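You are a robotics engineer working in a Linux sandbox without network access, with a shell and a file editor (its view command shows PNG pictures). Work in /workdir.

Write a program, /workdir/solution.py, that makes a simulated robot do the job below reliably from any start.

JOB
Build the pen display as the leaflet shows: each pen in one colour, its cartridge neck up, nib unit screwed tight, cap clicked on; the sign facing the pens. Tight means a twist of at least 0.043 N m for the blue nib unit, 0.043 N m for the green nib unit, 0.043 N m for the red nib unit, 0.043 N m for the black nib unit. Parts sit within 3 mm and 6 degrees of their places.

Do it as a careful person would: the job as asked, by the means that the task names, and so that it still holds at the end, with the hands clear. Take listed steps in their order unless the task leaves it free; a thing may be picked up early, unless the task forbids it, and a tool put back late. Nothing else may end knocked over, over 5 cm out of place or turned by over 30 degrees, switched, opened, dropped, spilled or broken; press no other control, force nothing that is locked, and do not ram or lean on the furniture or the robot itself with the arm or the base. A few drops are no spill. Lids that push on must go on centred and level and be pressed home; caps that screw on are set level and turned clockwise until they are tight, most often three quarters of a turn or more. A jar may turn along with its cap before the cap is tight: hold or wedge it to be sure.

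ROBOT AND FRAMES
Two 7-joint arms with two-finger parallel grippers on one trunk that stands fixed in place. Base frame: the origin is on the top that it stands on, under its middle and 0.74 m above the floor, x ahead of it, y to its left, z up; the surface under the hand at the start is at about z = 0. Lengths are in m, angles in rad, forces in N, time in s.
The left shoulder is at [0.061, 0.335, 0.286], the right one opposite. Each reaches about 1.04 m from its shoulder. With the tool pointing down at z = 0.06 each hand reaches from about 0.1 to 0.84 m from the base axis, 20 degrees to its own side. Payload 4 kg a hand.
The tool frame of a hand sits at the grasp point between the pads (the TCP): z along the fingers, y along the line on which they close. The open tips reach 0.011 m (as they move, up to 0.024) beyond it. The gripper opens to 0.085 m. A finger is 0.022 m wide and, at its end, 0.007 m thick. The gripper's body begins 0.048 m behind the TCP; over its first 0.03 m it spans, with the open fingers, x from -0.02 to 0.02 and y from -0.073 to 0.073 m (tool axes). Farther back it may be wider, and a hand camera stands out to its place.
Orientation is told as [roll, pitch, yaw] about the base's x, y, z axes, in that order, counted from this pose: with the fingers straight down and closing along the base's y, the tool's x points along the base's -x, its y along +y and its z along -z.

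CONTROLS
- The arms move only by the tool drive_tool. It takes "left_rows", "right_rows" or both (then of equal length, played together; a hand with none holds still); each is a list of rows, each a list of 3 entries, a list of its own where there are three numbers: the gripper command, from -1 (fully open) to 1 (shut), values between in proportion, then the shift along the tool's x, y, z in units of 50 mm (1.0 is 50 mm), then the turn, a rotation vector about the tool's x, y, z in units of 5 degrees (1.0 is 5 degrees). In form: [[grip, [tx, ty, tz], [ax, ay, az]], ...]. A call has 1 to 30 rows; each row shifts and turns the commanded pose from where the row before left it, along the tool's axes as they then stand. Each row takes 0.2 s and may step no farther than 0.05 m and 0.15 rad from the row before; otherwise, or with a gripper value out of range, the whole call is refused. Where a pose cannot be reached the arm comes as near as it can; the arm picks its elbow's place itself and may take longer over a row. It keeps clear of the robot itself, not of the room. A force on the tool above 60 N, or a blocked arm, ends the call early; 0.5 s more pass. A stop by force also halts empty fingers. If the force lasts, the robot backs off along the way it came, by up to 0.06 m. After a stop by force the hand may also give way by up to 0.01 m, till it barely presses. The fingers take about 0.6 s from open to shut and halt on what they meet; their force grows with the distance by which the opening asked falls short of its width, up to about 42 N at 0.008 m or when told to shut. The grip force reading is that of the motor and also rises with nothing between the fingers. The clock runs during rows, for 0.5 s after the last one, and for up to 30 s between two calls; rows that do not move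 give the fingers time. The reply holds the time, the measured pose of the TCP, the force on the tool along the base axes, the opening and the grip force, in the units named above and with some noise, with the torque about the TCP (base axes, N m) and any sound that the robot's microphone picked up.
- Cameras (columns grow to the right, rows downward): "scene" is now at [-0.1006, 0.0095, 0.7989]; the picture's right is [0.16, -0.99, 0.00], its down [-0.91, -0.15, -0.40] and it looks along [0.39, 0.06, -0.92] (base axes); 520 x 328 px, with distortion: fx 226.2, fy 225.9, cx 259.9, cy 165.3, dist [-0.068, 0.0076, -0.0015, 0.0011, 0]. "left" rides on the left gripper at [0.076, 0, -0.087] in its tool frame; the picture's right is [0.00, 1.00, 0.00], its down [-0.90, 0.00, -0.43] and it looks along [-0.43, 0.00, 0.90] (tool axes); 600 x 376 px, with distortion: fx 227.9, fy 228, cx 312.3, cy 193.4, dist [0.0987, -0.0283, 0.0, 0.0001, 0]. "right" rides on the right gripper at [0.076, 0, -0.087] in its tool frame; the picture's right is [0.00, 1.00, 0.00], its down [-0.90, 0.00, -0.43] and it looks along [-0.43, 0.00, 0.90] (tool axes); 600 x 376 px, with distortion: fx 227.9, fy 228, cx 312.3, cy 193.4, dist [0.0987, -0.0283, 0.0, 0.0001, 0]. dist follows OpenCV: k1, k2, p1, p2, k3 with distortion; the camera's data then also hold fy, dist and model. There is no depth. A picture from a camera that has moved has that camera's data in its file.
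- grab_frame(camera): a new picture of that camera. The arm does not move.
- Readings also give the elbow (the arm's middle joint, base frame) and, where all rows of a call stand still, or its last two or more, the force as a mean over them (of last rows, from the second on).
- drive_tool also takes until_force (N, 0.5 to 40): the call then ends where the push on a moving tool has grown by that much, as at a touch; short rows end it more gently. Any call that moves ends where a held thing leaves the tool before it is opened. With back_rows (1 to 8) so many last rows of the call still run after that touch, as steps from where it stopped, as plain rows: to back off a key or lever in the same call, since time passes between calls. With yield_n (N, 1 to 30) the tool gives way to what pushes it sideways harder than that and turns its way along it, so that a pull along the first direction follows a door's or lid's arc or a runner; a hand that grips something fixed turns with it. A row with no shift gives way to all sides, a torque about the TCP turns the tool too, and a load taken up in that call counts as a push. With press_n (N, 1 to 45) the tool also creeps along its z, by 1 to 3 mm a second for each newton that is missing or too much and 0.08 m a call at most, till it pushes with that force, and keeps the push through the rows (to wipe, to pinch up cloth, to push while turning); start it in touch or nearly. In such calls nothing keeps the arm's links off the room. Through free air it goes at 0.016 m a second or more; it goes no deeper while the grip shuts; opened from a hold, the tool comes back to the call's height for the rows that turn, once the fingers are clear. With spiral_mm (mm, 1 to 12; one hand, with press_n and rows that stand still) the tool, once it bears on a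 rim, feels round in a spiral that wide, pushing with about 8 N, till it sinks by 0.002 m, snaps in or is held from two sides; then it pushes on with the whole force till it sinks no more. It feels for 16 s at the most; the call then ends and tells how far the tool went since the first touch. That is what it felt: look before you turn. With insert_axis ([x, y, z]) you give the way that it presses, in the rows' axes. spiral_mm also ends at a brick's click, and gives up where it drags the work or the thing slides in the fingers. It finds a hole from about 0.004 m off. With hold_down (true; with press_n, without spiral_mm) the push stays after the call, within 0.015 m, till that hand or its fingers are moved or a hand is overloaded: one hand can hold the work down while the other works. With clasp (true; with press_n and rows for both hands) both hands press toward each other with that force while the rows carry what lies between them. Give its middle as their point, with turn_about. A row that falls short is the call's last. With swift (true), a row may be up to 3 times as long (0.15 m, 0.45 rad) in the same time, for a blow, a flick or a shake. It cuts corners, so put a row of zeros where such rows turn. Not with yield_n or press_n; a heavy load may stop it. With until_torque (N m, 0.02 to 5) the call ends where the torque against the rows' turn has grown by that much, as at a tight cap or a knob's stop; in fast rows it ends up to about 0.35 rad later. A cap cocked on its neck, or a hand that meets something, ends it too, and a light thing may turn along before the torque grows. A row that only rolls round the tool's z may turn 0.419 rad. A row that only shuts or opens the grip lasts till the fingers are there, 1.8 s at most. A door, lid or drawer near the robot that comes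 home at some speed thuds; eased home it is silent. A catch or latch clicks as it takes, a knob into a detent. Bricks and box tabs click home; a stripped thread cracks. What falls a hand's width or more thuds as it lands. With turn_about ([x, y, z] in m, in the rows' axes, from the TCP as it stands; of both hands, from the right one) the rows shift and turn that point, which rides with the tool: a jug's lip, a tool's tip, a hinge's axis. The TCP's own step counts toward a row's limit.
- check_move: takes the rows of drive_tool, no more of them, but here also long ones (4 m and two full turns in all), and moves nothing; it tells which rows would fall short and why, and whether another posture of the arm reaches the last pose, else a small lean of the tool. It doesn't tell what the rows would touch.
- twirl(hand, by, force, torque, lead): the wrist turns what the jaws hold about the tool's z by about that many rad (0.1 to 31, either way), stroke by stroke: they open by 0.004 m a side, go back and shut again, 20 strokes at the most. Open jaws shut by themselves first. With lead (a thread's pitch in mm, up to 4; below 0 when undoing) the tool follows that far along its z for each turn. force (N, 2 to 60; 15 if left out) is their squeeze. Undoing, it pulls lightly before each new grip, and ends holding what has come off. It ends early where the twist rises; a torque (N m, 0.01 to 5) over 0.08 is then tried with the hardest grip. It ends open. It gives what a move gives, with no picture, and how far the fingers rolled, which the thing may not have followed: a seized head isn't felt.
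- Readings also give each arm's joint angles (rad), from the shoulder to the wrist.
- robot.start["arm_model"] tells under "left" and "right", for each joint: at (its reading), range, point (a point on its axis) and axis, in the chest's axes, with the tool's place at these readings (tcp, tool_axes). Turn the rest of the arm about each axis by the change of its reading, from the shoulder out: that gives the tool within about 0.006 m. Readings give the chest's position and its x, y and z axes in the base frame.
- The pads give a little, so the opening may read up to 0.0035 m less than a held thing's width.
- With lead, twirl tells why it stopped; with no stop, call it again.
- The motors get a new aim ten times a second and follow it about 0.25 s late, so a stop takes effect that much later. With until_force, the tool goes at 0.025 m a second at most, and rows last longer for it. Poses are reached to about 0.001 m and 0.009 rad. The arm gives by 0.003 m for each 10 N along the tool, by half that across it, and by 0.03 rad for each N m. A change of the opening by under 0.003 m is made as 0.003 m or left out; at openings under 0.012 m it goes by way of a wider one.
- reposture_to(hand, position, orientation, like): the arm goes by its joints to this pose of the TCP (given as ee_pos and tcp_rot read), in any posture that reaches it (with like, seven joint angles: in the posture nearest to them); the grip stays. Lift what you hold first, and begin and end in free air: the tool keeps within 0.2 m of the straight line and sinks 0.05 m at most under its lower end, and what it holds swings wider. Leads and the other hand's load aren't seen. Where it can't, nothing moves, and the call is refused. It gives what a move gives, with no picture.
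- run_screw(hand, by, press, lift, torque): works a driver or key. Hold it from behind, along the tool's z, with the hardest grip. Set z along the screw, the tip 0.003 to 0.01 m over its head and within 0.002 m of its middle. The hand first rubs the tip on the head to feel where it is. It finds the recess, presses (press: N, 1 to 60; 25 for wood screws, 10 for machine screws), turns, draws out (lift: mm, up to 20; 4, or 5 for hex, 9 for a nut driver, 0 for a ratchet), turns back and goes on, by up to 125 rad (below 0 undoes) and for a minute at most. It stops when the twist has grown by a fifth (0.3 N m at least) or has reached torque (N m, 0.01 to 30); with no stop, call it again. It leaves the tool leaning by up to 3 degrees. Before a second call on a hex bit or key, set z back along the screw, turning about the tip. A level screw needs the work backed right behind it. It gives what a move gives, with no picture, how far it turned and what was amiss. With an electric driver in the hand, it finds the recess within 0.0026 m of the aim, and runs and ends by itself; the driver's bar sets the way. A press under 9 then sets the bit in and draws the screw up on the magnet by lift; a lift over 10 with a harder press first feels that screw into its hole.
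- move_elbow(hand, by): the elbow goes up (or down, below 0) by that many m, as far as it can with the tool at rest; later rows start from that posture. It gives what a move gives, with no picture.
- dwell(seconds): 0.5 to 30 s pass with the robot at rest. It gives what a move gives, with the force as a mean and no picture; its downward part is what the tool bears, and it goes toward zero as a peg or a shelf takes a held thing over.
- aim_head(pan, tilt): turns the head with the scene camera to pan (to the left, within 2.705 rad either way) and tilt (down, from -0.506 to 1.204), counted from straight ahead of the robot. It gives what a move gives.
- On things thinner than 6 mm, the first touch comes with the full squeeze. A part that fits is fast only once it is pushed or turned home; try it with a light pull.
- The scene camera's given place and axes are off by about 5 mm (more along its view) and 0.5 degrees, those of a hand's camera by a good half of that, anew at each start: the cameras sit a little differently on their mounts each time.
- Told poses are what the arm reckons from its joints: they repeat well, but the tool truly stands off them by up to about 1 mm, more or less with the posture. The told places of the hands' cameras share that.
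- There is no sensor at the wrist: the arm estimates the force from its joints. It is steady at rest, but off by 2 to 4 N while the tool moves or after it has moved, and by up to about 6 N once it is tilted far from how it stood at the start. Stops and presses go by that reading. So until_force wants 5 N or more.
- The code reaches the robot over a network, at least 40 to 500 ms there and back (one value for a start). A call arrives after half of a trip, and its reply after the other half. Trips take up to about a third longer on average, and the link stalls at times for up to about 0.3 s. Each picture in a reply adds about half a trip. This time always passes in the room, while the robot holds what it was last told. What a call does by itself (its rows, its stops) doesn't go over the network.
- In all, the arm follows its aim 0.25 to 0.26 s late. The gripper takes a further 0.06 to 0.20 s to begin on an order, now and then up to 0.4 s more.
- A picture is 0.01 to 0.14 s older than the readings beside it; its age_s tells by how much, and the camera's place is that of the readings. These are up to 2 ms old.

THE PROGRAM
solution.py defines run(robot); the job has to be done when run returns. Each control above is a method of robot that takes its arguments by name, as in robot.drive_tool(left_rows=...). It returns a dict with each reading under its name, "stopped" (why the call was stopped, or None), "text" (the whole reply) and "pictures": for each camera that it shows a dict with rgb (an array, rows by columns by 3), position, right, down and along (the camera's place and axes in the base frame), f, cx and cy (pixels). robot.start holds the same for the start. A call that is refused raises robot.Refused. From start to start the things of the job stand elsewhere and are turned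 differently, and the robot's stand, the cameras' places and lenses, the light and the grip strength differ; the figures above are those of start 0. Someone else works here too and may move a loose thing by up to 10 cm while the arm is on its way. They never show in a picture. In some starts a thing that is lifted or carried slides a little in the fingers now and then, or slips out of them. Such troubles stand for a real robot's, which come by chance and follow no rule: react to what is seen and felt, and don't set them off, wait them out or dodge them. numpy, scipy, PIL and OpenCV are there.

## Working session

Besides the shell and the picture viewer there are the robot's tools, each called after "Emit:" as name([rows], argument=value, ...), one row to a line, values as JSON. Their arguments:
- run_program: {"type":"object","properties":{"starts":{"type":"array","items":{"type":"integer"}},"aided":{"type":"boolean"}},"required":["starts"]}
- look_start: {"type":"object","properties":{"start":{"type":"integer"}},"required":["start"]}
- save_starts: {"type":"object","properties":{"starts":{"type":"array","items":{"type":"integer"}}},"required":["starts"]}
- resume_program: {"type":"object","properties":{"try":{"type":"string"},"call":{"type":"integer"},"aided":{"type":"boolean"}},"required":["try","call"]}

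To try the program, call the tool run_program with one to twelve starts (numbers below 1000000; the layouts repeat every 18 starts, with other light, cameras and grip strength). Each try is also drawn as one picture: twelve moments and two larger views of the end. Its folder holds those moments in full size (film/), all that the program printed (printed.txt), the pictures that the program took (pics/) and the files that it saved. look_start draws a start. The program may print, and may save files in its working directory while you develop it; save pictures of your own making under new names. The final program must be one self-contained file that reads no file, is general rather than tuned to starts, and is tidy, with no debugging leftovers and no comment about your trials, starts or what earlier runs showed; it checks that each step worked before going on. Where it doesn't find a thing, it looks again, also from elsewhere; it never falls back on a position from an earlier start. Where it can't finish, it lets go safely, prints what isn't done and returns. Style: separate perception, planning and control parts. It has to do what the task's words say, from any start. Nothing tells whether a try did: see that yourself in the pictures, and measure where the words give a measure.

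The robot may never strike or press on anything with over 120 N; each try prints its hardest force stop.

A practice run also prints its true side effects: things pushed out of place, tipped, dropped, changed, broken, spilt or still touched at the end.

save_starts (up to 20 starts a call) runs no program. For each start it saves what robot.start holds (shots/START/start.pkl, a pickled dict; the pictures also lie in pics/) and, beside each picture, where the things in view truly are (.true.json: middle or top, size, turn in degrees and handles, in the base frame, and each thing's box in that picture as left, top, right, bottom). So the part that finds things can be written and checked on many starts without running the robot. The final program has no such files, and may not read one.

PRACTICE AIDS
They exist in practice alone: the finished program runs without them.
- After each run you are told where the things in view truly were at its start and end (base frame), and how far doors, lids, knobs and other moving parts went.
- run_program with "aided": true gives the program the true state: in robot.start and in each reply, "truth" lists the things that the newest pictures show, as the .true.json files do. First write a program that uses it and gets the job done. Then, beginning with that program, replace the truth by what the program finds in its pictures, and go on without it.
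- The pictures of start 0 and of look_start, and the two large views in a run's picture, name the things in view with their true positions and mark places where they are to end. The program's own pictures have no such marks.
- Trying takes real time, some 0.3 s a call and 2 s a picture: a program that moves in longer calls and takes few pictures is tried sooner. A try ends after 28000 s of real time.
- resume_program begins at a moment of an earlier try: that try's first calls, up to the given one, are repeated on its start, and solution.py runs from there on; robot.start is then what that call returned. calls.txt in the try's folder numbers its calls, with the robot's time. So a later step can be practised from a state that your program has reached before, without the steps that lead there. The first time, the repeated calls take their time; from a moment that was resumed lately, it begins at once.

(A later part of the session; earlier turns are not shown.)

```bash
cd /workdir; ls dev dev/src; wc -l dev/src/*; cat dev/src/54_skills.py
```

```text
dev:
build.py
c1.py
c2.py
c3.py
collect.py
collect2.py
crop.py
e1.py
e2.py
e3.py
e4.py
e5.py
e6.py
ed.py
g1.py
g2.py
g3.py
g4.py
g5.py
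g6.py
ih.py
k1.py
k2.py
kin0.py
lg.sh
lib.py
m1.py
m2.py
m3.py
met.py
mount0.pkl
mounts.pkl
p1.py
p2.py
p3.py
p4.py
prelude.py
rv.py
sc_40.pkl
sc_43.pkl
sc_45.pkl
sc_46.pkl
sc_47.pkl
sc_48.pkl
sc_49.pkl
sc_51.pkl
sc_52.pkl
sc_53.pkl
sc_55.pkl
scene0.pkl
scene1.pkl
scene10.pkl
scene11.pkl
scene12.pkl
scene13.pkl
scene14.pkl
scene15.pkl
scene16.pkl
scene17.pkl
scene19.pkl
scene2.pkl
scene3.pkl
scene4.pkl
scene5.pkl
scene6.pkl
scene7.pkl
scene8.pkl
scene9.pkl
sheet.py
show.py
sm.sh
src
src_015
src_016
src_020
src_021
src_024
src_025
sv.py
t.py
top.py
why.py
xlib.py

dev/src:
00_head.py
10_shapes.py
20_views.py
22_edges.py
24_parts.py
28_scene.py
40_kinematics.py
42_routes.py
44_grasps.py
50_control.py
52_eyes.py
54_skills.py
60_job.py
   114 dev/src/00_head.py
   252 dev/src/10_shapes.py
   156 dev/src/20_views.py
   164 dev/src/22_edges.py
   230 dev/src/24_parts.py
   280 dev/src/28_scene.py
   101 dev/src/40_kinematics.py
   123 dev/src/42_routes.py
   428 dev/src/44_grasps.py
   165 dev/src/50_control.py
   163 dev/src/52_eyes.py
   362 dev/src/54_skills.py
   126 dev/src/60_job.py
  2664 total


HOVER, ASIDE = 30 * MM, 22 * MM                 # where a part waits, over and beside its seat, for a last look
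WELL_IN, JUST_IN = 8.5 * MM, 10 * MM            # how far above its seat a part that has gone in may come to a stop
SNUG, POOR = 1.5 * MM, 16                       # the room and the cost at which a grasp becomes doubtful
ROLLING_PRELOAD = 3 * MM                        # the arm's give that bears on a part while it is rolled
TIGHT = 0.1                                     # N m, well over the 0.043 that is asked for
CLICK_FORCES = (12, 19, 26, 33, 40, 45, 45)     # N, tried in turn
THREAD_LEAD, THREAD_TURNS = 2 * MM, 3
PROBES = [0 * X] + [radius * MM * heading(angle * DEG) for radius, angles in (
    (1.2, (0, 180, 90, 270)), (1.9, (45, 225, 135, 315)), (2.8, (0, 180, 90, 270))) for angle in angles]


class Worker(Lookout):
    """The skills of the two hands."""

    def __init__(self, robot):
        super().__init__(robot)
        self.tried = {part: [] for part in self.scene.parts}    # the tool's poses that were used on each part
        self.clicked, self.board_shifts_left = set(), 8

    def grasps(self, part, *ignored):
        return plan_grasps(self.hands, part, self.scene.seat(part), self.scene.known(part, *ignored), self.tried[part])

    def approaches(self, part, *ignored):
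        """The best grasps of a part or, if it is hemmed in, every so often the best ways to draw it out."""
        grasps = self.grasps(part, *ignored)
        cramped = not grasps or (grasps[0].room < SNUG or grasps[0].cost > POOR) and len(self.tried[part]) % 3
        if cramped and axis(part.pose)[2] < 0.5 and part.kind is not SIGN:
            return plan_drags(self.hands, part, self.scene.known(part, *ignored), self.tried[part]) or grasps
        return grasps

    def in_the_way(self, part):
        """A loose part that lies over a part's seat, or is easily taken and makes it hard to get at; or None."""
        def trouble(*ignored):
            return min((option.cost + 3 * isinstance(option, Drag) for option in self.approaches(part, *ignored)),
                       default=np.inf)

        def roomy(thing):
            return any(grasp.room >= SNUG for grasp in self.grasps(thing)[:1])

        over_seat = transform(self.scene.seat(part), np.outer(np.linspace(0, part.kind.length, 10), Z))
        for other in self.scene.loose():
            if other is not part and other.clearance(over_seat).min() < part.shape.high[0] + 8 * MM:
                return other
        if roomy(part):
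            return None
        near = [other for other in self.scene.loose() if other is not part and other.kind is not SIGN
                and np.linalg.norm(other.centre - part.centre) < 0.07 and roomy(other)]
        troubles = {None: trouble() - 3, **{other: trouble(other) for other in near}} if near else {None: 0}
        return min(troubles, key=troubles.get)

    def spread(self, hand, approach):
        """Sets the opening that an approach needs, clear of all things."""
        gap = approach.grip.opening if isinstance(approach, Grasp) else 0
        if clearance(transform(hand.pose, tool_points(round(gap / MM), False)), self.scene.known(), AMPLE) < AMPLE:
            hand.rise(STAND_OFF)
        hand.open(gap)

    def come_near(self, hand, outer, inner):
        """Goes to a pose in front of a part, unless the hand is about there already; False if there is no way."""
        there = hand.off(outer) < 12 * MM and hand.can_follow(interpolate(hand.pose, inner))
        return there or self.reach(hand, outer, [inner])

    def pick(self, part):
        """Goes near a part and looks at it afresh; then picks it up, or else makes room around it."""
        options, views = self.approaches(part), []
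        if (not options or options[0].cost > POOR or len(self.tried[part]) > 4) and self.shift_board(part):
            return None
        if not options:
            self.scene.doubt(part)
            self.look_around(part.last_seen)
            raise Setback(f'no way was found to take hold of the {part.name}')
        hand = options[0].hand
        self.park(hand.other)
        self.spread(hand, options[0])
        if not part.carrier:
            views += self.look(hand, [part.centre], 0.17, [origin(options[0].stand_off @ CAMERA_IN_TOOL) - part.centre])
        if not any(self.reach(hand, option.stand_off, [option.tool]) for option in options if option.hand is hand):
            self.tried[part] += [option.tool for option in options if option.hand is hand][:4]
            raise Setback(f'there was no way to the {part.name}')
        views.append(hand.view())
        self.scene.review(part.centre, views, part)
        if not self.scene.confirm(part, views):
            self.look_around(part.last_seen)
            raise Setback(f'the {part.name} was not where it had been seen')
        options = self.approaches(part)
        for option in options:
            handy = option.hand is hand and option.cost < options[0].cost + 4
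            if handy and self.come_near(hand, option.stand_off, option.tool):
                self.tried[part].append(option.tool)
                self.spread(hand, option)
                return self.take(part, option) if isinstance(option, Grasp) else self.draw_out(part, option)
        raise Setback(f'the {part.name} called for another approach')

    def take(self, part, grasp):
        """Closes the fingers on a part, checks its width and lifts it."""
        hand, tool, grip = grasp.hand, grasp.tool, grasp.grip
        note('take', part.name, hand.name, grasp.cost, grasp.room / MM, grip.cost, grip.opening / MM)  # DEV
        hand.settle(tool @ shift(-Z * 35 * MM), axis(tool))
        if hand.feel(tool, 8) and distance(hand.pose, tool) > 2 * MM:
            hand.withdraw()
            raise Setback(f'the fingers met something on the way to the {part.name}')
        hand.open(0)
        note('shut', hand.gap / MM, grip.width / MM, origin(inverse(tool) @ hand.pose) / MM)  # DEV
        if not max(grip.width - 5.7 * MM, EMPTY_GAP) < hand.gap < grip.width + 5.7 * MM:
            hand.open(grip.opening)
            hand.withdraw()
            self.scene.doubt(part)
            self.look_around(part.last_seen)
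            raise Setback(f'the fingers did not close on the {part.name}')
        way_out = axis(part.pose) if axis(part.pose)[2] > 0.9 else -axis(tool)
        part.put(hand.pose @ gripped(inverse(hand.pose) @ part.pose, part.kind, hand.gap), hand)
        hand.held = part
        self.scene.doubts[part].clear()
        hand.line(shift(0.09 * way_out) @ hand.pose, 0.02)

    def draw_out(self, part, drag):
        """Rolls or pushes a part that lies against something toward the open."""
        hand, tool = drag.hand, drag.tool
        hand.settle(tool @ shift(-Z * 14 * MM), axis(tool))
        for _ in range(2):
            touched = hand.feel(tool @ shift(Z * 8 * MM * drag.rolling))
            if down := origin(inverse(tool) @ hand.pose)[2] > -3 * MM:
                break
        note('drag', part.name, hand.name, drag.rolling, drag.cost, drag.move / MM, touched, origin(inverse(tool) @ hand.pose) / MM)  # DEV
        if down and touched >= drag.rolling:
            hand.line(hand.pose @ shift(Z * ROLLING_PRELOAD * drag.rolling))
            hand.line(shift(drag.stroke) @ hand.pose, 2.5 * MM, until_force=15)
            part.put(shift(drag.move / 2) @ part.pose)
        hand.withdraw()
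        part.lose()
        self.look_around(part.last_seen)

    def shift_board(self, part):
        """Slides the peg board a little away from a part that it hems in; False if that can't be done."""
        def plan(hands):
            return plan_board_shifts(hands, part, board, self.board_home, scene.known(part, board))

        scene, board = self.scene, self.scene.board
        if not self.board_shifts_left or part.carrier or rides(part, board) or not (options := plan(self.hands)):
            return False
        self.board_shifts_left -= 1
        hand = options[0].hand
        self.park(hand.other)
        if not any(self.reach(hand, option.stand_off, [option.tool]) for option in options if option.hand is hand):
            return False
        scene.follow(board, [hand.view()])
        drag = next((drag for drag in plan([hand]) if self.come_near(hand, drag.stand_off, drag.tool)), None)
        if drag is None:
            return False
        hand.open(PEG_GAP)
        hand.settle(drag.tool @ shift(-Z * 20 * MM))
        hand.feel(drag.tool, 8)
        hand.open(0)
        start = hand.pose
        if abs(hand.gap - PEG_WIDTH) < 3 * MM:
            hand.line(shift(drag.stroke) @ start, 2.5 * MM, until_force=15)
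            for thing in [other for other in scene.loose() if rides(other, board)] + [board]:
                thing.put(shift((origin(hand.pose) - origin(start)) * [1, 1, 0]) @ thing.pose)
        note('board', hand.name, hand.gap / MM, drag.move / MM, (origin(hand.pose) - origin(start)) / MM)  # DEV
        moved = distance(hand.pose, start) > 5 * MM
        hand.open(PEG_GAP)
        hand.withdraw()
        part.lose()
        self.look_around(part.last_seen)
        if not moved:
            raise Setback('the peg board did not move')
        return True

    def hand_over(self, giver):
        """Passes a part that is held from the side to the other hand, which takes it by its upper end."""
        part, taker = giver.held, giver.other
        self.look_across(giver)
        if (relative := takeover(part.kind, part.place, giver.gap)) is None:
            return
        width = top_grip(part.kind)[1]
        taker.withdraw()
        taker.open(width + 14 * MM)
        if not self.reach(giver, offering(giver)):
            raise Setback(f'the {part.name} could not be held out')
        tools = sorted((giver.pose @ relative @ turn(Z * roll) for roll in (0, np.pi)),
                       key=lambda tool: awkwardness(taker, tool))
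        tool = next((tool for tool in tools if self.reach(taker, tool @ shift(-Z * 0.065), [tool])), None)
        if tool is None:
            raise Setback(f'the {taker.name} hand could not get to the {part.name}')
        taker.settle(tool @ shift(-Z * 38 * MM), axis(tool))
        if taker.feel(tool, 8) and distance(taker.pose, tool) > 5 * MM:
            taker.withdraw()
            raise Setback(f'the {taker.name} hand met something on the way to the {part.name}')
        taker.open(0)
        note('shut', taker.gap / MM, width / MM, origin(inverse(tool) @ taker.pose) / MM)  # DEV
        if not width - 4 * MM < taker.gap < width + 5.7 * MM:
            taker.open(width + 14 * MM)
            taker.withdraw()
            raise Setback(f'the {taker.name} hand did not get hold of the {part.name}')
        part.put(taker.pose @ gripped(inverse(taker.pose) @ part.pose, part.kind, taker.gap), taker)
        giver.held, taker.held = None, part
        giver.open(giver.gap + 25 * MM)
        giver.withdraw()

    def set_down(self, hand):
        """Puts what a hand holds down on a free bit of the table."""
        part = hand.held
        self.park(hand.other)
        for tool in free_places(hand, self.scene.known(part)):
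            if self.reach(hand, shift(Z * STAND_OFF) @ tool, [tool]):
                hand.line(shift(Z * 15 * MM) @ tool)
                hand.feel(shift(-Z * 4 * MM) @ tool)
                part.put(part.pose)
                hand.open(hand.gap + 14 * MM)
                hand.withdraw()
                return
        raise Setback(f'there was no free place for the {part.name}')

    def hover(self, hands, part, place, opening):
        """Brings a hand over a seat as if it held the part at a place in its fingers, and looks at the seat afresh.

        Gives the hand, its view, and the pose in which it would have the part at the seat.
        """
        scene, kind = self.scene, part.kind
        above = shift(Z * (kind.entry - kind.seat + HOVER))
        for hand, yaw in seatings(hands, kind, scene.seat(part), place, opening, scene.known(part)):
            self.park(hand.other)
            tool = scene.seat(part) @ turn(Z * yaw) @ inverse(place)
            if any(self.reach(hand, above @ tool @ shift(Y * aside), [tool]) for aside in (ASIDE, -ASIDE, 0)):
                view = hand.view()
                if not scene.follow(scene.stand, [view]):
                    self.recover_stand()
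                    raise Setback('the stand was not where it had been seen')
                if kind in (CARTRIDGE, NIB, CAP):
                    scene.follow_barrel(part.colour, view)
                fresh = scene.seat(part) @ turn(Z * yaw) @ inverse(place)
                note('hover', hand.name, (origin(fresh) - origin(tool)) / MM)  # DEV
                if distance(fresh, tool) > 10 * MM:
                    raise Setback('the stand had been moved')
                return hand, view, fresh
        raise Setback(f'there was no way to the place of the {part.name}')

    def set_in(self, hand):
        """Lowers the part that a hand holds upright into its seat and lets go of it."""
        part, kind = hand.held, hand.held.kind
        part.place = gripped(part.place, kind, hand.gap, (-1) ** len(self.tried[part]))
        for _ in range(3):
            self.inspect(hand)
            _, view, tool = self.hover([hand], part, part.place, hand.gap + 12 * MM)
            seat = tool @ part.place
            if kind is SIGN or confirm_held(part, view):
                break
        tool, hand.heard = seat @ inverse(part.place), ''
        self.tried[part].append(tool)
        self.scene.delivered.add(part)
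        if kind is SIGN:
            self.lower_into_slot(hand, tool)
        else:
            hand.settle(shift(Z * (kind.entry - kind.seat + 4 * MM)) @ tool)
            (self.lower_into_hole if kind in (BARREL, BOTTLE) else self.lower_onto_pen)(hand, tool)
        if hand.above(tool) > JUST_IN:
            hand.rise(kind.entry - kind.seat + HOVER - hand.above(tool))
            raise Setback(f'the {part.name} did not go in')
        if 'snap' in hand.heard:
            self.clicked.add(part)
        part.put(shift(Z * THREAD_LEAD * THREAD_TURNS * (kind is NIB)) @ self.scene.seat(part), self.scene.stand)
        hand.open(hand.gap + 12 * MM)
        hand.withdraw()

    @staticmethod
    def lower_into_hole(hand, tool):
        """Feels a part down into a hole of the stand, and rubs round for the hole if it lands on the rim."""
        hand.feel(shift(-Z * 3 * MM) @ tool)
        note('lowered', hand.held.name, (origin(hand.pose) - origin(tool)) / MM, hand.gap / MM)  # DEV
        if hand.above(tool) > JUST_IN:
            hand.wait(2, press_n=8, spiral_mm=3, insert_axis=(-hand.pose[2, :3]).tolist())
            note('spiral', (origin(hand.pose) - origin(tool)) / MM)  # DEV

    @staticmethod
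    def lower_onto_pen(hand, tool):
        """Feels a part down onto a pen. The pen would lean along with rubbing, so the part is lifted between tries."""
        for attempt, aside in enumerate(PROBES):
            if attempt:
                hand.rise(4 * MM)
                hand.line(shift(aside + Z * (hand.above(tool) + 2 * MM)) @ tool)
            hand.feel(shift(aside - Z * 3 * MM) @ tool)
            note('lowered', hand.held.name, aside / MM, (origin(hand.pose) - origin(tool)) / MM)  # DEV
            if hand.above(tool) < (WELL_IN if attempt < 4 else JUST_IN):
                break

    def lower_into_slot(self, hand, tool):
        """Leads the sign into its slot by one lower corner, and levels it with that corner at the slot's end."""
        def at(*way):
            return corner_first(tool @ sign.place, *way) @ inverse(sign.place)

        def room(pose):
            body = transform(pose, tool_points(3, False))
            return min(hand.arm.ease(pose), clearance(body, self.scene.known(sign), 0.03))

        sign = hand.held
        side = max((1, -1), key=lambda side: room(at(side, 15, 0, -8, 15)))
        hand.settle(at(side, 15, 0, -8, 26))
        for across in (0, 0.9, -0.9, 1.7, -1.7, 0.4, -0.4, 2.5, -2.5, 3.3, -3.3):
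            if across:
                hand.rise(4 * MM)
                hand.line(at(side, 15, across, -8, 27))
            hand.feel(at(side, 15, across, -8, 14))
            note('corner', side, across, (origin(hand.pose) - origin(at(side, 15, 0, -8, 0))) / MM)  # DEV
            if hand.above(at(side, 15, across, -8, 14)) < 4 * MM:
                levelling = zip((12, 9, 6, 4, 2, 0), (-5, -2, 0, 1, 1.5, 1.5))
                hand.move([at(side, tilt, across, along, 14) for tilt, along in levelling], until_force=12)
                note('levelled', (origin(hand.pose) - origin(tool)) / MM, rotation_of(inverse(tool) @ hand.pose) / DEG)  # DEV
                hand.feel(at(side, 0, across, 0.5, -3), 8)
                note('lowered', (origin(hand.pose) - origin(tool)) / MM)  # DEV
                break

    def screw(self, nib):
        """Screws a nib unit that sits on its barrel tight: until the twist has risen twice in a row."""
        grip, width = top_grip(NIB)
        hand, _, tool = self.hover(self.hands, nib, inverse(grip), width + 12 * MM)
        hand.open(width + 12 * MM)
        height = origin(nib.pose)[2] - origin(self.scene.seat(nib))[2]
        hand.settle(shift(Z * (height + 25 * MM)) @ tool)
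        if hand.feel(shift(Z * height) @ tool, 8) and hand.above(tool) > height + 3 * MM:
            hand.withdraw()
            raise Setback(f'the fingers met something on the way to the {nib.name}')
        nib.put(self.scene.seat(nib), self.scene.stand)
        stops, left = 0, 2 * np.pi * THREAD_TURNS + 2
        for _ in range(6):
            reply = hand.call('twirl', hand=hand.name, by=max(left, 3), force=20, torque=TIGHT, lead=THREAD_LEAD / MM)
            rolled, twisted = reply['fingers rolled'], 'twist' in (reply['stopped'] or '')
            note('twirl', rolled, reply['stopped'], hand.gap / MM, (origin(hand.pose) - origin(tool)) / MM)  # DEV
            left, stops = left - rolled, (stops + 1 if rolled < 0.5 else 1) * twisted
            if stops == 2 or hand.gap < width + 4 * MM:
                break
        hand.command = 1 - 2 * hand.gap / OPEN_GAP
        hand.withdraw()
        if hand.gap < width + 4 * MM:
            self.scene.doubt(nib)
        if stops < 2:
            raise Setback(f'the {nib.name} did not come tight')

    def press(self, part):
        """Feels for a part's top with the shut fingertips and presses it home, a cap until it clicks."""
        place = inverse(pose_along(Z * (part.kind.length + fingertip(0)), -Z, Y))
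        hand, _, tool = self.hover(self.hands, part, place, 0)
        hand.open(0)
        hand.settle(shift(Z * (JUST_IN + 4 * MM)) @ tool)
        hand.heard = ''
        if not hand.feel(shift(-Z * 6 * MM) @ tool):
            hand.rise(STAND_OFF)
            self.scene.doubt(part)
            raise Setback(f'the {part.name} was not felt in its place')
        clicks = part.kind is CAP and part not in self.clicked
        for force in CLICK_FORCES if clicks else CLICK_FORCES[:1]:
            if 'snap' not in hand.heard and (clicks or hand.above(tool) > 2 * MM):
                hand.move([shift(Z * hand.above(tool)) @ tool] * 8, press_n=force)
                note('press', force, hand.heard, (origin(hand.pose) - origin(tool)) / MM)  # DEV
        height = hand.above(tool)
        note('pressed', part.name, height / MM)  # DEV
        if 'snap' in hand.heard:
            self.clicked.add(part)
        hand.rise(STAND_OFF)
        if height > 3 * MM or part.kind is CAP and part not in self.clicked:
            raise Setback(f'the {part.name} did not go home')
```

```bash
cd /workdir; cat dev/src/60_job.py
```

```text
# ======================================================================================================
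# The job
# ======================================================================================================

PATIENCE = 40       # the most steps spent on one part
OPEN, FASTENED, DOUBTED, DONE = range(4)


class Job:
    """Works through the leaflet's steps in their order, and checks each before the next.

    A part is open until it is fastened in its place, and done once it is seen there. If it isn't seen it is
    doubted, until the fingers have found it there.
    """

    def __init__(self, robot):
        self.worker = Worker(robot)
        self.scene = self.worker.scene
        self.stage = dict.fromkeys(self.scene.parts, OPEN)
        self.effort = dict.fromkeys(self.scene.parts, 0)
        self.setbacks_in_a_row = 0

    def advance(self, part):
        """Takes the next step toward having a part in its place."""
        worker, hand = self.worker, part.carrier
        if burdened := [other for other in worker.hands if other.held not in (None, part)]:
            worker.set_down(burdened[0])
        elif part.place is None:
            if not worker.search(part):
                self.effort[part] += PATIENCE // 5
                raise Setback(f'the {part.name} was not found')
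        elif part.carrier is self.scene.stand:
            (worker.screw if part.kind is NIB else worker.press)(part)
            self.stage[part] = DONE if self.stage[part] == DOUBTED else FASTENED
        elif hand not in worker.hands:
            worker.pick(worker.in_the_way(part) or part)
        elif self.setbacks_in_a_row >= 5 and part.kind is not SIGN:
            worker.set_down(hand)
        elif upright_in_hand(part.place) and can_seat(hand, part.kind, self.scene.seat(part), part.place):
            worker.set_in(hand)
            self.stage[part] = OPEN if part.kind in (NIB, CAP) and part not in worker.clicked else FASTENED
        elif not upright_in_hand(part.place) and takeover(part.kind, part.place, hand.gap) is not None:
            worker.hand_over(hand)
        else:
            worker.set_down(hand)

    def urgency(self, part):
        """A part in hand or on the stand comes first, then one just lost, then the one that is easiest to grasp."""
        if part.place is None:
            return 30 + 3 * self.effort[part] if part.last_seen is None else 0
        if part.carrier is self.scene.stand or part.carrier in self.worker.hands:
            return -1
        return min((grasp.cost for grasp in self.worker.grasps(part)), default=25) + 3 * max(self.effort[part] - 2, 0)

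    def check(self, parts):
        """Looks at a step's parts from several sides, first from the front."""
        scene = self.scene
        middle = np.mean([transform(scene.seat(part), part.kind.length * Z) for part in parts], axis=0)
        sides = np.array([-Y, -X, Y, X]) @ scene.stand.pose[:3, :3].T
        views = self.worker.look(self.worker.nearest_hand(middle), middle + 0.04 * sides[:3], 0.17, 0.07 * sides[1:])
        if not scene.follow(scene.stand, views):
            self.worker.recover_stand()
            raise Setback('the stand was not where it had been seen')
        for part in parts:
            self.stage[part] = DONE if scene.shows_seated(part, views) else DOUBTED

    def complete(self, kind):
        """Carries out one step of the leaflet; False if the patience with a part has run out."""
        while parts := [part for part in self.scene.parts if part.kind is kind and self.stage[part] != DONE]:
            checkpoint(self)  # DEV
            left = [part for part in parts if self.stage[part] != FASTENED]
            part = min(left, key=self.urgency) if left else parts[0]
            self.effort[part] += 1
            if self.effort[part] > PATIENCE:
                return False
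            try:
                note('==', part.name if left else 'check', self.effort[part])  # DEV
                if self.setbacks_in_a_row % 4 == 2:
                    self.worker.regroup()
                if left:
                    self.advance(part)
                else:
                    self.check(parts)
                self.setbacks_in_a_row = 0
            except Setback as setback:
                print(f'Setback: {setback}.')
                self.setbacks_in_a_row += 1
        return True

    def carry_out(self):
        """Surveys the table and works through the steps, as far as that can be done."""
        for aside in (0, 0.05, -0.05):
            try:
                if resumed(self): break  # DEV
                self.worker.survey(aside)
                break
            except Setback as setback:
                print(f'Setback: {setback}.')
        else:
            return
        for kind in LEAFLET_STEPS:
            if not self.complete(kind):
                return

    def wind_up(self):
        """Puts down whatever is still held, takes the hands clear and tells what isn't done."""
        for hand in sorted(self.worker.hands, key=lambda hand: not hand.held):
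            for _ in range(3):
                try:
                    if hand.held:
                        self.worker.set_down(hand)
                    self.worker.park(hand)
                    break
                except Setback as setback:
                    print(f'Setback: {setback}.')
        missing = [part.name for part in self.scene.parts if self.stage[part] != DONE]
        print('Not done: ' + ', '.join(missing) + '.' if missing else 'The display is built.')


def run(robot):
    robot = watched(robot)  # DEV
    job = Job(robot)
    job.carry_out()
    job.wind_up()
```

```bash
cd /workdir; cat dev/src/28_scene.py; cat dev/src/52_eyes.py
```

```text
FACING_ROBOT = np.arange(-130, -49, 2) * DEG
LEAST_MATCH = {STAND: 0.36, LEAFLET: 0.45, RACK: 0.45, BOARD: 0.4, TRAY: 0.12}
ANY_HEIGHT, IN_HOLE, LEANING_IN_SEAT = slack(8, 4, 0.3, 3), slack(0.6, 0.2, 0.4, 1), slack(2, 1, 3, 1)


class Scene:
    """What is known of the things on the table. A part that the stand carries is in its place in the display."""

    def __init__(self):
        self.stand, self.leaflet, self.rack, self.board, self.tray = self.furniture = [
            Thing('stand', STAND), Thing('leaflet', LEAFLET), Thing('rack', RACK), Thing('peg board', BOARD),
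            Thing('tray', TRAY)]
        self.parts = [Thing(f'{colour} {kind.name}', kind.shape(colour), kind=kind, colour=colour)
                      for kind in LEAFLET_STEPS for colour in kind.colours]
        self.things = self.furniture + self.parts + [Thing('mast', MAST, np.eye(4))]
        self.delivered = set()                              # the parts that were ever brought to their seats
        self.doubts = {part: [] for part in self.parts}     # where each part was sought in vain

    def known(self, *besides):
        return [thing for thing in self.things if thing.place is not None and thing not in besides]

    def loose(self):
        """The parts that are known to lie or stand about."""
        return [part for part in self.parts if part.place is not None and part.carrier is None]

    def part(self, kind, colour):
        return next(part for part in self.parts if part.kind is kind and part.colour == colour)

    def seat(self, part):
        """Where a part belongs. A pen is built up on its barrel, as that stands in its hole."""
        if part.kind in (CARTRIDGE, NIB, CAP):
            barrel = self.part(BARREL, part.colour)
            foot = barrel.pose if barrel.carrier is self.stand else self.seat(barrel)
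            return foot @ shift(Z * (part.kind.seat - STAND_FLOOR))
        if part.kind is SIGN:
            return self.stand.pose @ shift(SIGN_SLOT + STAND_FLOOR * Z) @ turn(-90 * DEG * Z)
        return self.stand.pose @ shift({**PEN_HOLES, **INK_WELLS}[part.colour] + STAND_FLOOR * Z)

    def find_furniture(self, things, views):
        """Looks for pieces of furniture anywhere in the views, or near where they were; True if all are found."""
        options, others = {}, [other for other in self.known(*things) if other in self.furniture]
        for thing in things:
            yaws = np.arange(0, 360, 3) * DEG if thing is self.stand else FACING_ROBOT
            options[thing] = [(pose, score - LEAST_MATCH[thing.shape], None)
                              for pose, score in match_marks(views, thing.shape, yaws, 12)
                              if (thing.place is None or distance(pose, thing.pose) < 0.16)
                              and not any(overlap(thing, pose, other, other.pose) for other in others)]
        found = share_out(options, 0)
        for thing, (pose, *_) in found.items():
            note('furniture', thing.name, _[0], origin(pose) / MM, yaw_of(pose) / DEG)  # DEV
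            thing.put(fit(views, thing.shape, pose, ON_TABLE, self.known(thing))[0])
        return len(found) == len(things)

    def follow(self, thing, views):
        """Corrects the pose of a piece of furniture by new views; False if they don't show it.

        The stand may seem a little higher or lower than it is, which takes up the errors of the arm.
        """
        others, sigmas = self.known(thing), ANY_HEIGHT if thing is self.stand else ON_TABLE
        level, wide, narrow = on_table(thing.pose), (5, 3, 2, 1.5, 1.5), (2, 1.5, 1.5, 1.5)
        ways = [(sigmas, wide)] + [(sigmas, narrow), (ON_TABLE, wide)] * (thing is self.stand)
        pose, agreeing = max((fit(views, thing.shape, level, give, others, reaches) for give, reaches in ways),
                             key=lambda match: round(match[1], 1) - (abs(origin(match[0])[2]) > 3 * MM))
        if agreeing < 0.5 and self.find_furniture([thing], views):
            pose, agreeing = fit(views, thing.shape, thing.pose, sigmas, others)
        note('follow', thing.name, agreeing, (origin(pose) - origin(level)) / MM)  # DEV
        if agreeing >= 0.5:
            thing.put(pose)
        return agreeing >= 0.5

    def follow_barrel(self, colour, view):
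        """Corrects how a barrel stands in its hole."""
        barrel = self.part(BARREL, colour)
        pose, agreeing = fit([view], barrel.shape, self.seat(barrel), IN_HOLE, self.known(barrel), (2.5, 1.5, 1.5))
        note('barrel', agreeing, (transform(pose, 0.086 * Z) - transform(self.seat(barrel), 0.086 * Z)) / MM)  # DEV
        barrel.put(pose if agreeing > 0.5 else self.seat(barrel), self.stand)

    def calibrate(self, mount, views):
        """Calibrates a camera on the stand, as seen from near and from afar; False unless enough views agree."""
        others = self.known(self.stand)
        for reaches in ((10, 8, 6, 4, 2.5, 1.5, 1.5), (4, 2.5, 1.5, 1.5)):
            expected, sightings = on_table(self.stand.pose), {}
            for view in views:
                if view.mount is mount and view.sees(transform(expected, STAND.edges[0]), others).mean() > 0.55:
                    seen, agreeing = fit([view], STAND, expected, slack(8, 6, 0.4, 3), others, reaches)
                    if agreeing > 0.7:
                        sightings[view] = sighting(view, seen, expected, others)
            correction, pose, agreeing = reconcile(mount, expected, sightings)
            note('calibrate', len(sightings), agreeing, origin(correction) / MM, rotation_of(correction) / DEG)  # DEV
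            if agreeing < 4:
                return False
            mount.correction, mount.calibrated = correction, True
            self.stand.put(pose)
        return True

    def usual_places(self, part):
        """The poses in which such a part is kept, or was last put, each with what carries it there."""
        on_rack = {SIGN: [shift(RACK_SLOT + RACK_FLOOR * Z) @ turn(side * 90 * DEG * Z) for side in (-1, 1)],
                   BARREL: [shift(hole + RACK_FLOOR * Z) for hole in ROWS[0]],
                   CARTRIDGE: [shift(hole + RACK_FLOOR * Z) for hole in ROWS[1]]}
        places = [(self.rack.pose @ place, self.rack) for place in on_rack.get(part.kind, ())]
        if part.kind is CAP:
            places += [(self.board.pose @ shift(peg + BOARD_TOP * Z), None) for row in ROWS for peg in row]
        if part in self.delivered:
            places.append((self.seat(part), self.stand))
        return places

    def usual_matches(self, part, views, others, leaning):
        """How well the views show a part in each of its usual places, leaning too if asked: pose, score and carrier."""
        for pose, carrier in self.usual_places(part):
            near = views_of_spot(views, transform(pose, part.kind.length * Z), others, 8 * MM)
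            if len(near) > 1 and not any(overlap(part, pose, other, other.pose) for other in others
                                         if other.kind and other.carrier is not self.stand):
                yield *weighed(near, part, pose, STANDING, others, (3, 2, 1.5)), carrier
                if leaning and carrier is self.rack and part.kind is not SIGN:
                    yield *match_leaning(near, part, pose, others), carrier

    def credible(self, part, pose, score, carrier=None):
        """A match, marked down where the part is unlikely to be and where print or a hole would mimic it."""
        centre = transform(pose, part.shape.centre)
        printed = self.leaflet.clearance(centre[None])[0] < centre[2] / 2
        hole = not carrier and axis(pose)[2] > 0.9 and self.stand.clearance(origin(pose)[None] - 5 * MM * Z)[0] < 0
        in_vain = sum(np.linalg.norm(centre - place) < 12 * MM for place in self.doubts[part])
        far = part.last_seen is not None and np.linalg.norm((centre - part.last_seen)[:2]) > 0.14
        unlikely = not carrier and (far or len(self.doubts[part]) > 2)
        return pose, score - 0.06 * in_vain - 0.13 * unlikely - 0.3 * (printed or hole), carrier

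    def doubt(self, part):
        """Forgets where a part is, and notes that it wasn't to be had there."""
        self.doubts[part].append(part.centre)
        part.lose()

    def find_racked(self, views):
        """Tells what stands where in the rack. Colours are told apart best by sharing out the holes among them all."""
        for kind in (SIGN, BARREL, CARTRIDGE):
            options = {part: list(self.usual_matches(part, views, self.known(), False))
                       for part in self.parts if part.kind is kind}
            for part, (pose, _, carrier) in share_out(options, FAINT / 2).items():
                note('found', part.name, _, part_error(part, pose))  # DEV
                part.put(pose, carrier)

    def find(self, parts, views):
        """Looks for parts in their usual places and all over. Black comes last: shadows mimic it."""
        for part in parts:
            part.lose()
        for colour in (*INKS, *SIGN.colours, *PENS):
            others = self.known()
            options = {part: [self.credible(part, *match) for match in self.usual_matches(part, views, others, True)]
                       for part in parts if part.colour == colour}
            found = share_out(options, FAINT)
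            for spot in self.spots(views, colour) if options and colour not in SIGN.colours else ():
                if len(found) == len(options) and min(match[1] for match in found.values()) > CLEAR:
                    break
                near = views_of_spot(views, spot, others)
                for part, matches in options.items() if len(near) > 1 else ():
                    matches.append(self.credible(part, *match_part(near, part, spot, others)))
                found = share_out(options, FAINT)
            for part, (pose, score, carrier) in found.items():
                note('found', part.name, score, part_error(part, pose))  # DEV
                part.put(pose, carrier, score > DISTINCT)

    def spots(self, views, colour):
        """Where parts of a colour may be. Black ones are also sought by their gold bands."""
        if colour != 'black':
            return colour_spots(views, colour, self.known(), 8)
        black, gold = (colour_spots(views, name, self.known(), 16) for name in ('black', 'gold'))
        return np.vstack([black[:6], gold[:6], black[6:]])

    def confirm(self, part, views):
        """Corrects the pose of a part by near views; forgets it and gives False if the last one doesn't show it.

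        A racked part counts as there while its rack is: seen from above, glints hide its colour. A single view
        can't tell depth, so it only serves to refine a pose.
        """
        others = self.known(part)
        if part.carrier:
            pose, score = fit(views, part.shape, part.pose, STANDING, others)
            there = fit(views, RACK, self.rack.pose, ON_TABLE, self.known(self.rack), (1.5,))[1] > 0.7
            note('confirm', part.name, there, part_error(part, pose))  # DEV
        else:
            pose, score = (match_part(views, part, part.centre, others) if len(views) > 1 else
                           weighed(views, part, part.pose, LYING, others, (4, 2.5, 1.5)))
            centre = transform(pose, part.shape.centre)
            moved = np.linalg.norm(centre - part.centre) > 6 * MM
            if moved and len(views) > 1:
                pose, score = max((pose, score), match_part(views, part, centre, others), key=lambda match: match[1])
            shown = evidence(views[-1:], part.shape, pose, others, 0.3) > 0.15
            there = shown and score > (DISTINCT if moved else FAINT)
            note('confirm', part.name, len(views), score, there, part_error(part, pose))  # DEV
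        if there:
            part.put(pose, part.carrier, score > DISTINCT)
        else:
            self.doubt(part)
        return there

    def review(self, centre, views, besides, radius=0.09):
        """Brings up to date what lies around a place that the views show."""
        for thing in (self.stand, self.rack, self.board):
            if thing.place is not None and thing.clearance(centre[None])[0] < radius / 2:
                self.follow(thing, views)
        moved = []
        for part in self.loose():
            others = self.known(part)
            if part is not besides and np.linalg.norm(part.centre - centre) < radius and all(
                    view.sees(part.centre[None], others)[0] for view in views):
                if weighed(views, part, part.pose, LYING, others)[1] < 0.2:
                    moved.append(part)
        self.find(moved, views)

    def identify(self, part, view, score):
        """The part that a hand holds. If it looks more like another of its kind, the two exchange what is known."""
        hand = part.carrier
        for other in self.parts:
            if other.kind is part.kind and other.colour in PENS and other.carrier not in (hand, self.stand):
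                guess = replace(other, place=part.place, carrier=hand)
                place, better = fit_held(view, hand.pose, guess, IN_FINGERS, SLIPS[:1])
                if better > score + 0.2 and colour_lead([view], other, hand.pose @ place, ()) > 0:
                    part.place, part.carrier, part.last_seen = other.place, other.carrier, other.last_seen
                    other.put(hand.pose @ place, hand)
                    return other
        return part

    def shows_seated(self, part, views):
        """Whether the views show a part at its seat, where it may lean a little."""
        others = self.known(part)
        for lean in (0, 2.5, -2.5):
            start = self.seat(part) @ turn(Y * lean * DEG)
            pose = fit(views, part.shape, start, LEANING_IN_SEAT, others, (6, 4, 2.5, 1.5, 1.5))[0]
            note('seated', part.name, evidence(views, part.shape, pose, others, 0.25), origin(inverse(self.seat(part)) @ pose) / MM, angle_between(axis(pose), Z) / DEG)  # DEV
            if evidence(views, part.shape, pose, others, 0.25) > FAINT:
                return True
        return False


IN_FINGERS = np.array([3 * MM, 0.5 * MM, 3 * MM, 0.4 * DEG, 8 * DEG, 0.5 * DEG])
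ACROSS_FINGERS = np.array([0.5 * MM, 2 * MM, 1 * MM, 4 * DEG, 0.5 * DEG, 0.5 * DEG])
PADS = 15 * MM * Z
# The ways in which a part may have slid, swung or been taken end for end, each with a cost; the likeliest first.
SLIPS = sorted([(abs(x) / 200 + abs(z) / 300 + abs(pitch) / 400, np.array([x * MM, 0, z * MM, 0, pitch * DEG, 0]))
                for x in (0, 5, -5) for z in (0, 5, -5, 10, -10, 16) for pitch in (0, 6, -6, 12, -12, 20, -20, 30, -30)]
               + [(0.12, np.array([x * MM, 0, 0, 0, np.pi, 0])) for x in range(-24, 25, 6)], key=lambda slip: slip[0])


def centred(place, kind):
    """A place in the fingers as their grip makes it: midway between the pads and, unless clearly askew, along them."""
    along = axis(place) if abs(axis(place)[1]) > 2.5 * DEG and not kind.flats else axis(place) * [1, 0, 1]
    length = (PADS - origin(place)) @ axis(place)
    pads = (origin(place) + length * axis(place)) * [1, 0, 1]
    return pose_along(pads - length * unit(along), along, place[:3, 0])


def fit_held(view, tool, part, sigmas, slips=SLIPS):
    """A part's place in the fingers and its score, from a view and the tool's pose. Slips are tried at their cost."""
    best = (part.place, -1.0)
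    for cost, slip in slips:
        if best[1] > 0.65 - cost:
            break
        start = nudged(part.place, PADS, slip)
        place, agreeing = fit([view], part.shape, start, sigmas, (), (6, 4, 2.5, 1.5, 1.5), [tool])
        whole = evidence([view], part.shape, tool @ place, least_seen=0.15)
        ends = evidence([view], part.shape, tool @ place, least_seen=0.02, crosswise=0.6)
        score = agreeing ** 2 if part.kind is SIGN else (whole + ends) / 2
        best = max(best, (place, score - cost), key=lambda match: match[1])
    return best


def confirm_held(part, view):
    """Corrects a part's sideways place in the fingers by the hand's own camera; False if it seems to have slid."""
    tool = part.carrier.pose
    place = fit([view], part.shape, part.place, IN_FINGERS * [1, 2, 0.2, 3, 1, 1], (), (5, 3, 2, 1.5), [tool])[0]
    seen, expected = (view.project(transform(pose, part.shape.pieces[0].bottom)) for pose in (tool @ place, part.pose))
    across_end = seen[seen[:, 1].argmin()] + [[0, 1.5], [0, -1.5]]
    end = max(-np.diff(sample(view.likeness(material), across_end))[0] for material in part.shape.materials[:2])
    note('own view', softened(end), (seen - expected).mean(0), place_change(part.place, place))  # DEV
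    if np.abs((seen - expected).mean(0)).max() > 3 or part.colour in PENS and softened(end) < 0.2:
        return False
    part.place = shift((origin(place) - origin(part.place)) * Y) @ part.place
    return True


# What the hands keep clear of until the table has been seen, and the places at which they look.
UNSEEN = Thing('whatever stands on the table', Shape([box((0, 800), (-800, 800), (0, 115), 'grey')]), np.eye(4))
OVERVIEW = {'left': ((0.34, 0.4), (0.34, 0.2), (0.34, 0.2), (0.3, 0), (0.3, 0)),
            'right': ((0.3, -0.45), (0.3, -0.25), (0.46, -0.45), (0.34, -0.25), (0.3, -0.05), (0.3, -0.05))}
AHEAD = {'left': (0.25, 0.05), 'right': (-0.15, -0.45)}
OVER_STAND = np.array([(0.04, 0, 0), (-0.04, 0, 0), (0, 0.03, 0), (0, -0.03, 0)])
AROUND_BOARD = np.c_[[(0.11, 0.07), (0.11, -0.07), (0, -0.09), (-0.11, -0.07), (-0.11, 0.07), (0, 0.09)], np.zeros(6)]
SWEEP = np.mgrid[0.17:0.4:0.21, -0.5:0.51:0.2].reshape(2, -1).T


class Lookout:
    """Moves the hands about the table and looks through their cameras, to keep the scene up to date."""

    def __init__(self, robot):
        readings = dict(robot.start)
        self.hands = self.left, self.right = [Hand(robot, readings, name) for name in ('left', 'right')]
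        self.left.other, self.right.other = self.right, self.left
        self.scene, self.unseen, self.board_home = Scene(), [UNSEEN], None

    def reach(self, hand, goal, then=()):
        """Takes a hand past all things to a pose from which it can go on to some more; False if there is no way."""
        return hand.travel(goal, self.scene.known(hand.held) + self.unseen, then)

    def park(self, hand):
        """Takes a hand out of the other's way."""
        if distance(hand.pose, hand.parking) > 0.03 and not self.reach(hand, hand.parking):
            hand.withdraw(0.05)
            if not self.reach(hand, hand.parking):
                hand.go_home()
                self.reach(hand, hand.parking)
        if not hand.held:
            hand.open(OPEN_GAP)

    def regroup(self):
        """Parks both hands and takes the strain out of the arms' postures."""
        for hand in sorted(self.hands, key=lambda hand: bool(hand.held)):
            self.park(hand)
            if distance(hand.pose, hand.parking) < 0.03:
                hand.reposture(hand.parking)

    def look(self, hand, targets, height, seen_from=()):
        """Views of places from a height above them, each from another side; those out of reach are left out."""
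        self.park(hand.other)
        views, sides = [], list(seen_from)
        for target in targets:
            target = np.r_[target, 0][:3]
            eyes = [target + side for side in sides[-3:]]
            options = outlooks(hand, target, self.scene.known(hand.held), height, eyes)
            if any(self.reach(hand, tool) for tool in options[:16]):
                views.append(hand.view())
                sides.append(views[-1].eye - target)
        return views

    def nearest_hand(self, place):
        """The empty hand that can best look at a place."""
        over = shift(np.r_[place[:2], 0.2])
        return min(self.hands, key=lambda hand: bool(hand.held) - hand.side * place[1] + distance(hand.pose, over) / 5)

    def survey(self, aside):
        """Finds the furniture, calibrates both cameras on the stand and finds the parts.

        The viewpoints are shifted so far aside from the usual ones.
        """
        scene, views, self.unseen = self.scene, [], [UNSEEN]
        for thing in scene.parts + scene.furniture:
            thing.lose()
        for hand in self.hands:
            hand.line(shift([0.38, origin(hand.pose)[1], 0.36]) @ shift(-origin(hand.pose)) @ hand.pose, 0.045)
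        for hand in self.hands:
            views += self.look(hand, np.add(OVERVIEW[hand.name], aside), 0.34)
            for y in np.add(AHEAD[hand.name], aside):
                if self.reach(hand, looking([0.4, y, 0.42], [0.48, y, 0], X)):
                    views.append(hand.view())
        if not scene.find_furniture([scene.stand, scene.leaflet], views):
            raise Setback('the stand and the leaflet were not both seen')
        for hand in (self.right, self.left):
            for _ in range(3):
                views += self.look(hand, transform(scene.stand.pose, OVER_STAND), 0.23)
                scene.find_furniture([scene.stand], views[-2:])
                if scene.calibrate(hand.mount, views):
                    break
        if not scene.find_furniture([scene.rack, scene.board], views):
            raise Setback('the rack and the peg board were not both seen')
        scene.find_furniture([scene.leaflet, scene.tray], views)
        views += self.look(self.left, [scene.rack.centre + aside * Y] * 3, 0.23)
        scene.follow(scene.rack, views[-3:])
        scene.find_racked(views)
        if scene.part(SIGN, *SIGN.colours).place is None:
            raise Setback('the sign was not seen in the rack')
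        self.unseen = []
        close = self.look(self.right, transform(scene.board.pose, AROUND_BOARD), 0.21)
        for thing in (scene.stand, scene.board, scene.tray):
            if thing.place is not None:
                scene.follow(thing, close)
        scene.find([part for part in scene.parts if part.place is None], views + close)
        self.board_home = scene.board.pose

    def recover_stand(self):
        """Looks for the stand after it wasn't seen where it had been."""
        stand = self.scene.stand
        self.scene.follow(stand, self.look(self.nearest_hand(stand.centre), [stand.centre] * 2, 0.3))

    def look_around(self, place):
        """Looks at a bit of the table from several sides, for the parts that are missing or have moved."""
        views, nearest = [], self.nearest_hand(place)
        for hand in (nearest, nearest.other):
            if len(views) < 3 and not hand.held:
                hand.open(OPEN_GAP)
                views += self.look(hand, np.add(place[:2], [(0, 0), (0, 0.04), (0, -0.04), (0, 0)]), 0.23)
        if views:
            self.scene.review(np.r_[place[:2], 0], views, None, 0.15)
            self.scene.find([part for part in self.scene.parts if part.place is None], views)

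    def search(self, part):
        """Looks for a part where it was last seen, then all over the table; False if it isn't found."""
        places = [*SWEEP, *(thing.centre[:2] for thing in (self.scene.stand, self.scene.rack, self.scene.board))]
        if part.last_seen is not None:
            places = sorted([part.last_seen[:2], *places], key=lambda place: np.linalg.norm(place - part.last_seen[:2]))
        for place in places:
            self.look_around(place)
            if part.place is not None:
                return True
        part.last_seen, self.scene.doubts[part] = None, []
        return False

    def look_across(self, hand):
        """Measures with the other camera, looking across the fingers, how a part sits in a hand; gives the view."""
        part, viewer = hand.held, hand.other
        self.park(viewer)
        if not self.reach(hand, showing(hand)):
            raise Setback(f'the {part.name} could not be held out')
        target = transform(part.pose, Z * min(part.kind.top_grip, part.kind.length * 0.8) / 2)
        eyes = [target + unit([0, -hand.side, 1]) * (part.shape.high[1] + away) for away in (0.16, 0.18, 0.21)]
        if not any(self.reach(viewer, looking(eye, target, top)) for eye in eyes for top in (X, X + Z)):
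            raise Setback(f'the {part.name} could not be looked at')
        view = viewer.view()
        place, score = fit_held(view, hand.pose, part, IN_FINGERS)
        note('inspect', part.name, score, place_change(part.place, place), part_error(part, hand.pose @ place))  # DEV
        if score < CLEAR and (held := self.scene.identify(part, view, score)) is not part:
            hand.held = held
            raise Setback(f'the {held.name} was taken for the {part.name}')
        if score > (DISTINCT if distance(place, part.place) > 6 * MM else FAINT):
            part.place = centred(place, part.kind)
        elif part.kind is not SIGN:
            raise Setback(f'the {part.name} was not made out in the fingers')
        return view

    def inspect(self, hand):
        """Measures how a part sits upright in a hand, looking across the fingers and then along them.

        In the second view the fingers centre the part, so it shows by how much the two arms disagree.
        """
        part, first, tool = hand.held, self.look_across(hand), hand.pose
        if part.kind is SIGN or not self.reach(hand, tool @ turn(-Z * np.sign(tool[2, 1]) * 90 * DEG)):
            return
        seen, score = fit_held(hand.other.view(), hand.pose, part, ACROSS_FINGERS, SLIPS[:1])
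        place = centred(seen, part.kind)
        note('inspect2', score, place_change(place, seen), place_change(part.place, place))  # DEV
        if score > FAINT and distance(seen, place) < 3 * MM:
            part.place, disagreement = place, shift(origin(hand.pose @ seen) - origin(hand.pose @ place))
            part.place = centred(fit_held(first, disagreement @ tool, part, IN_FINGERS, SLIPS[:1])[0], part.kind)
```

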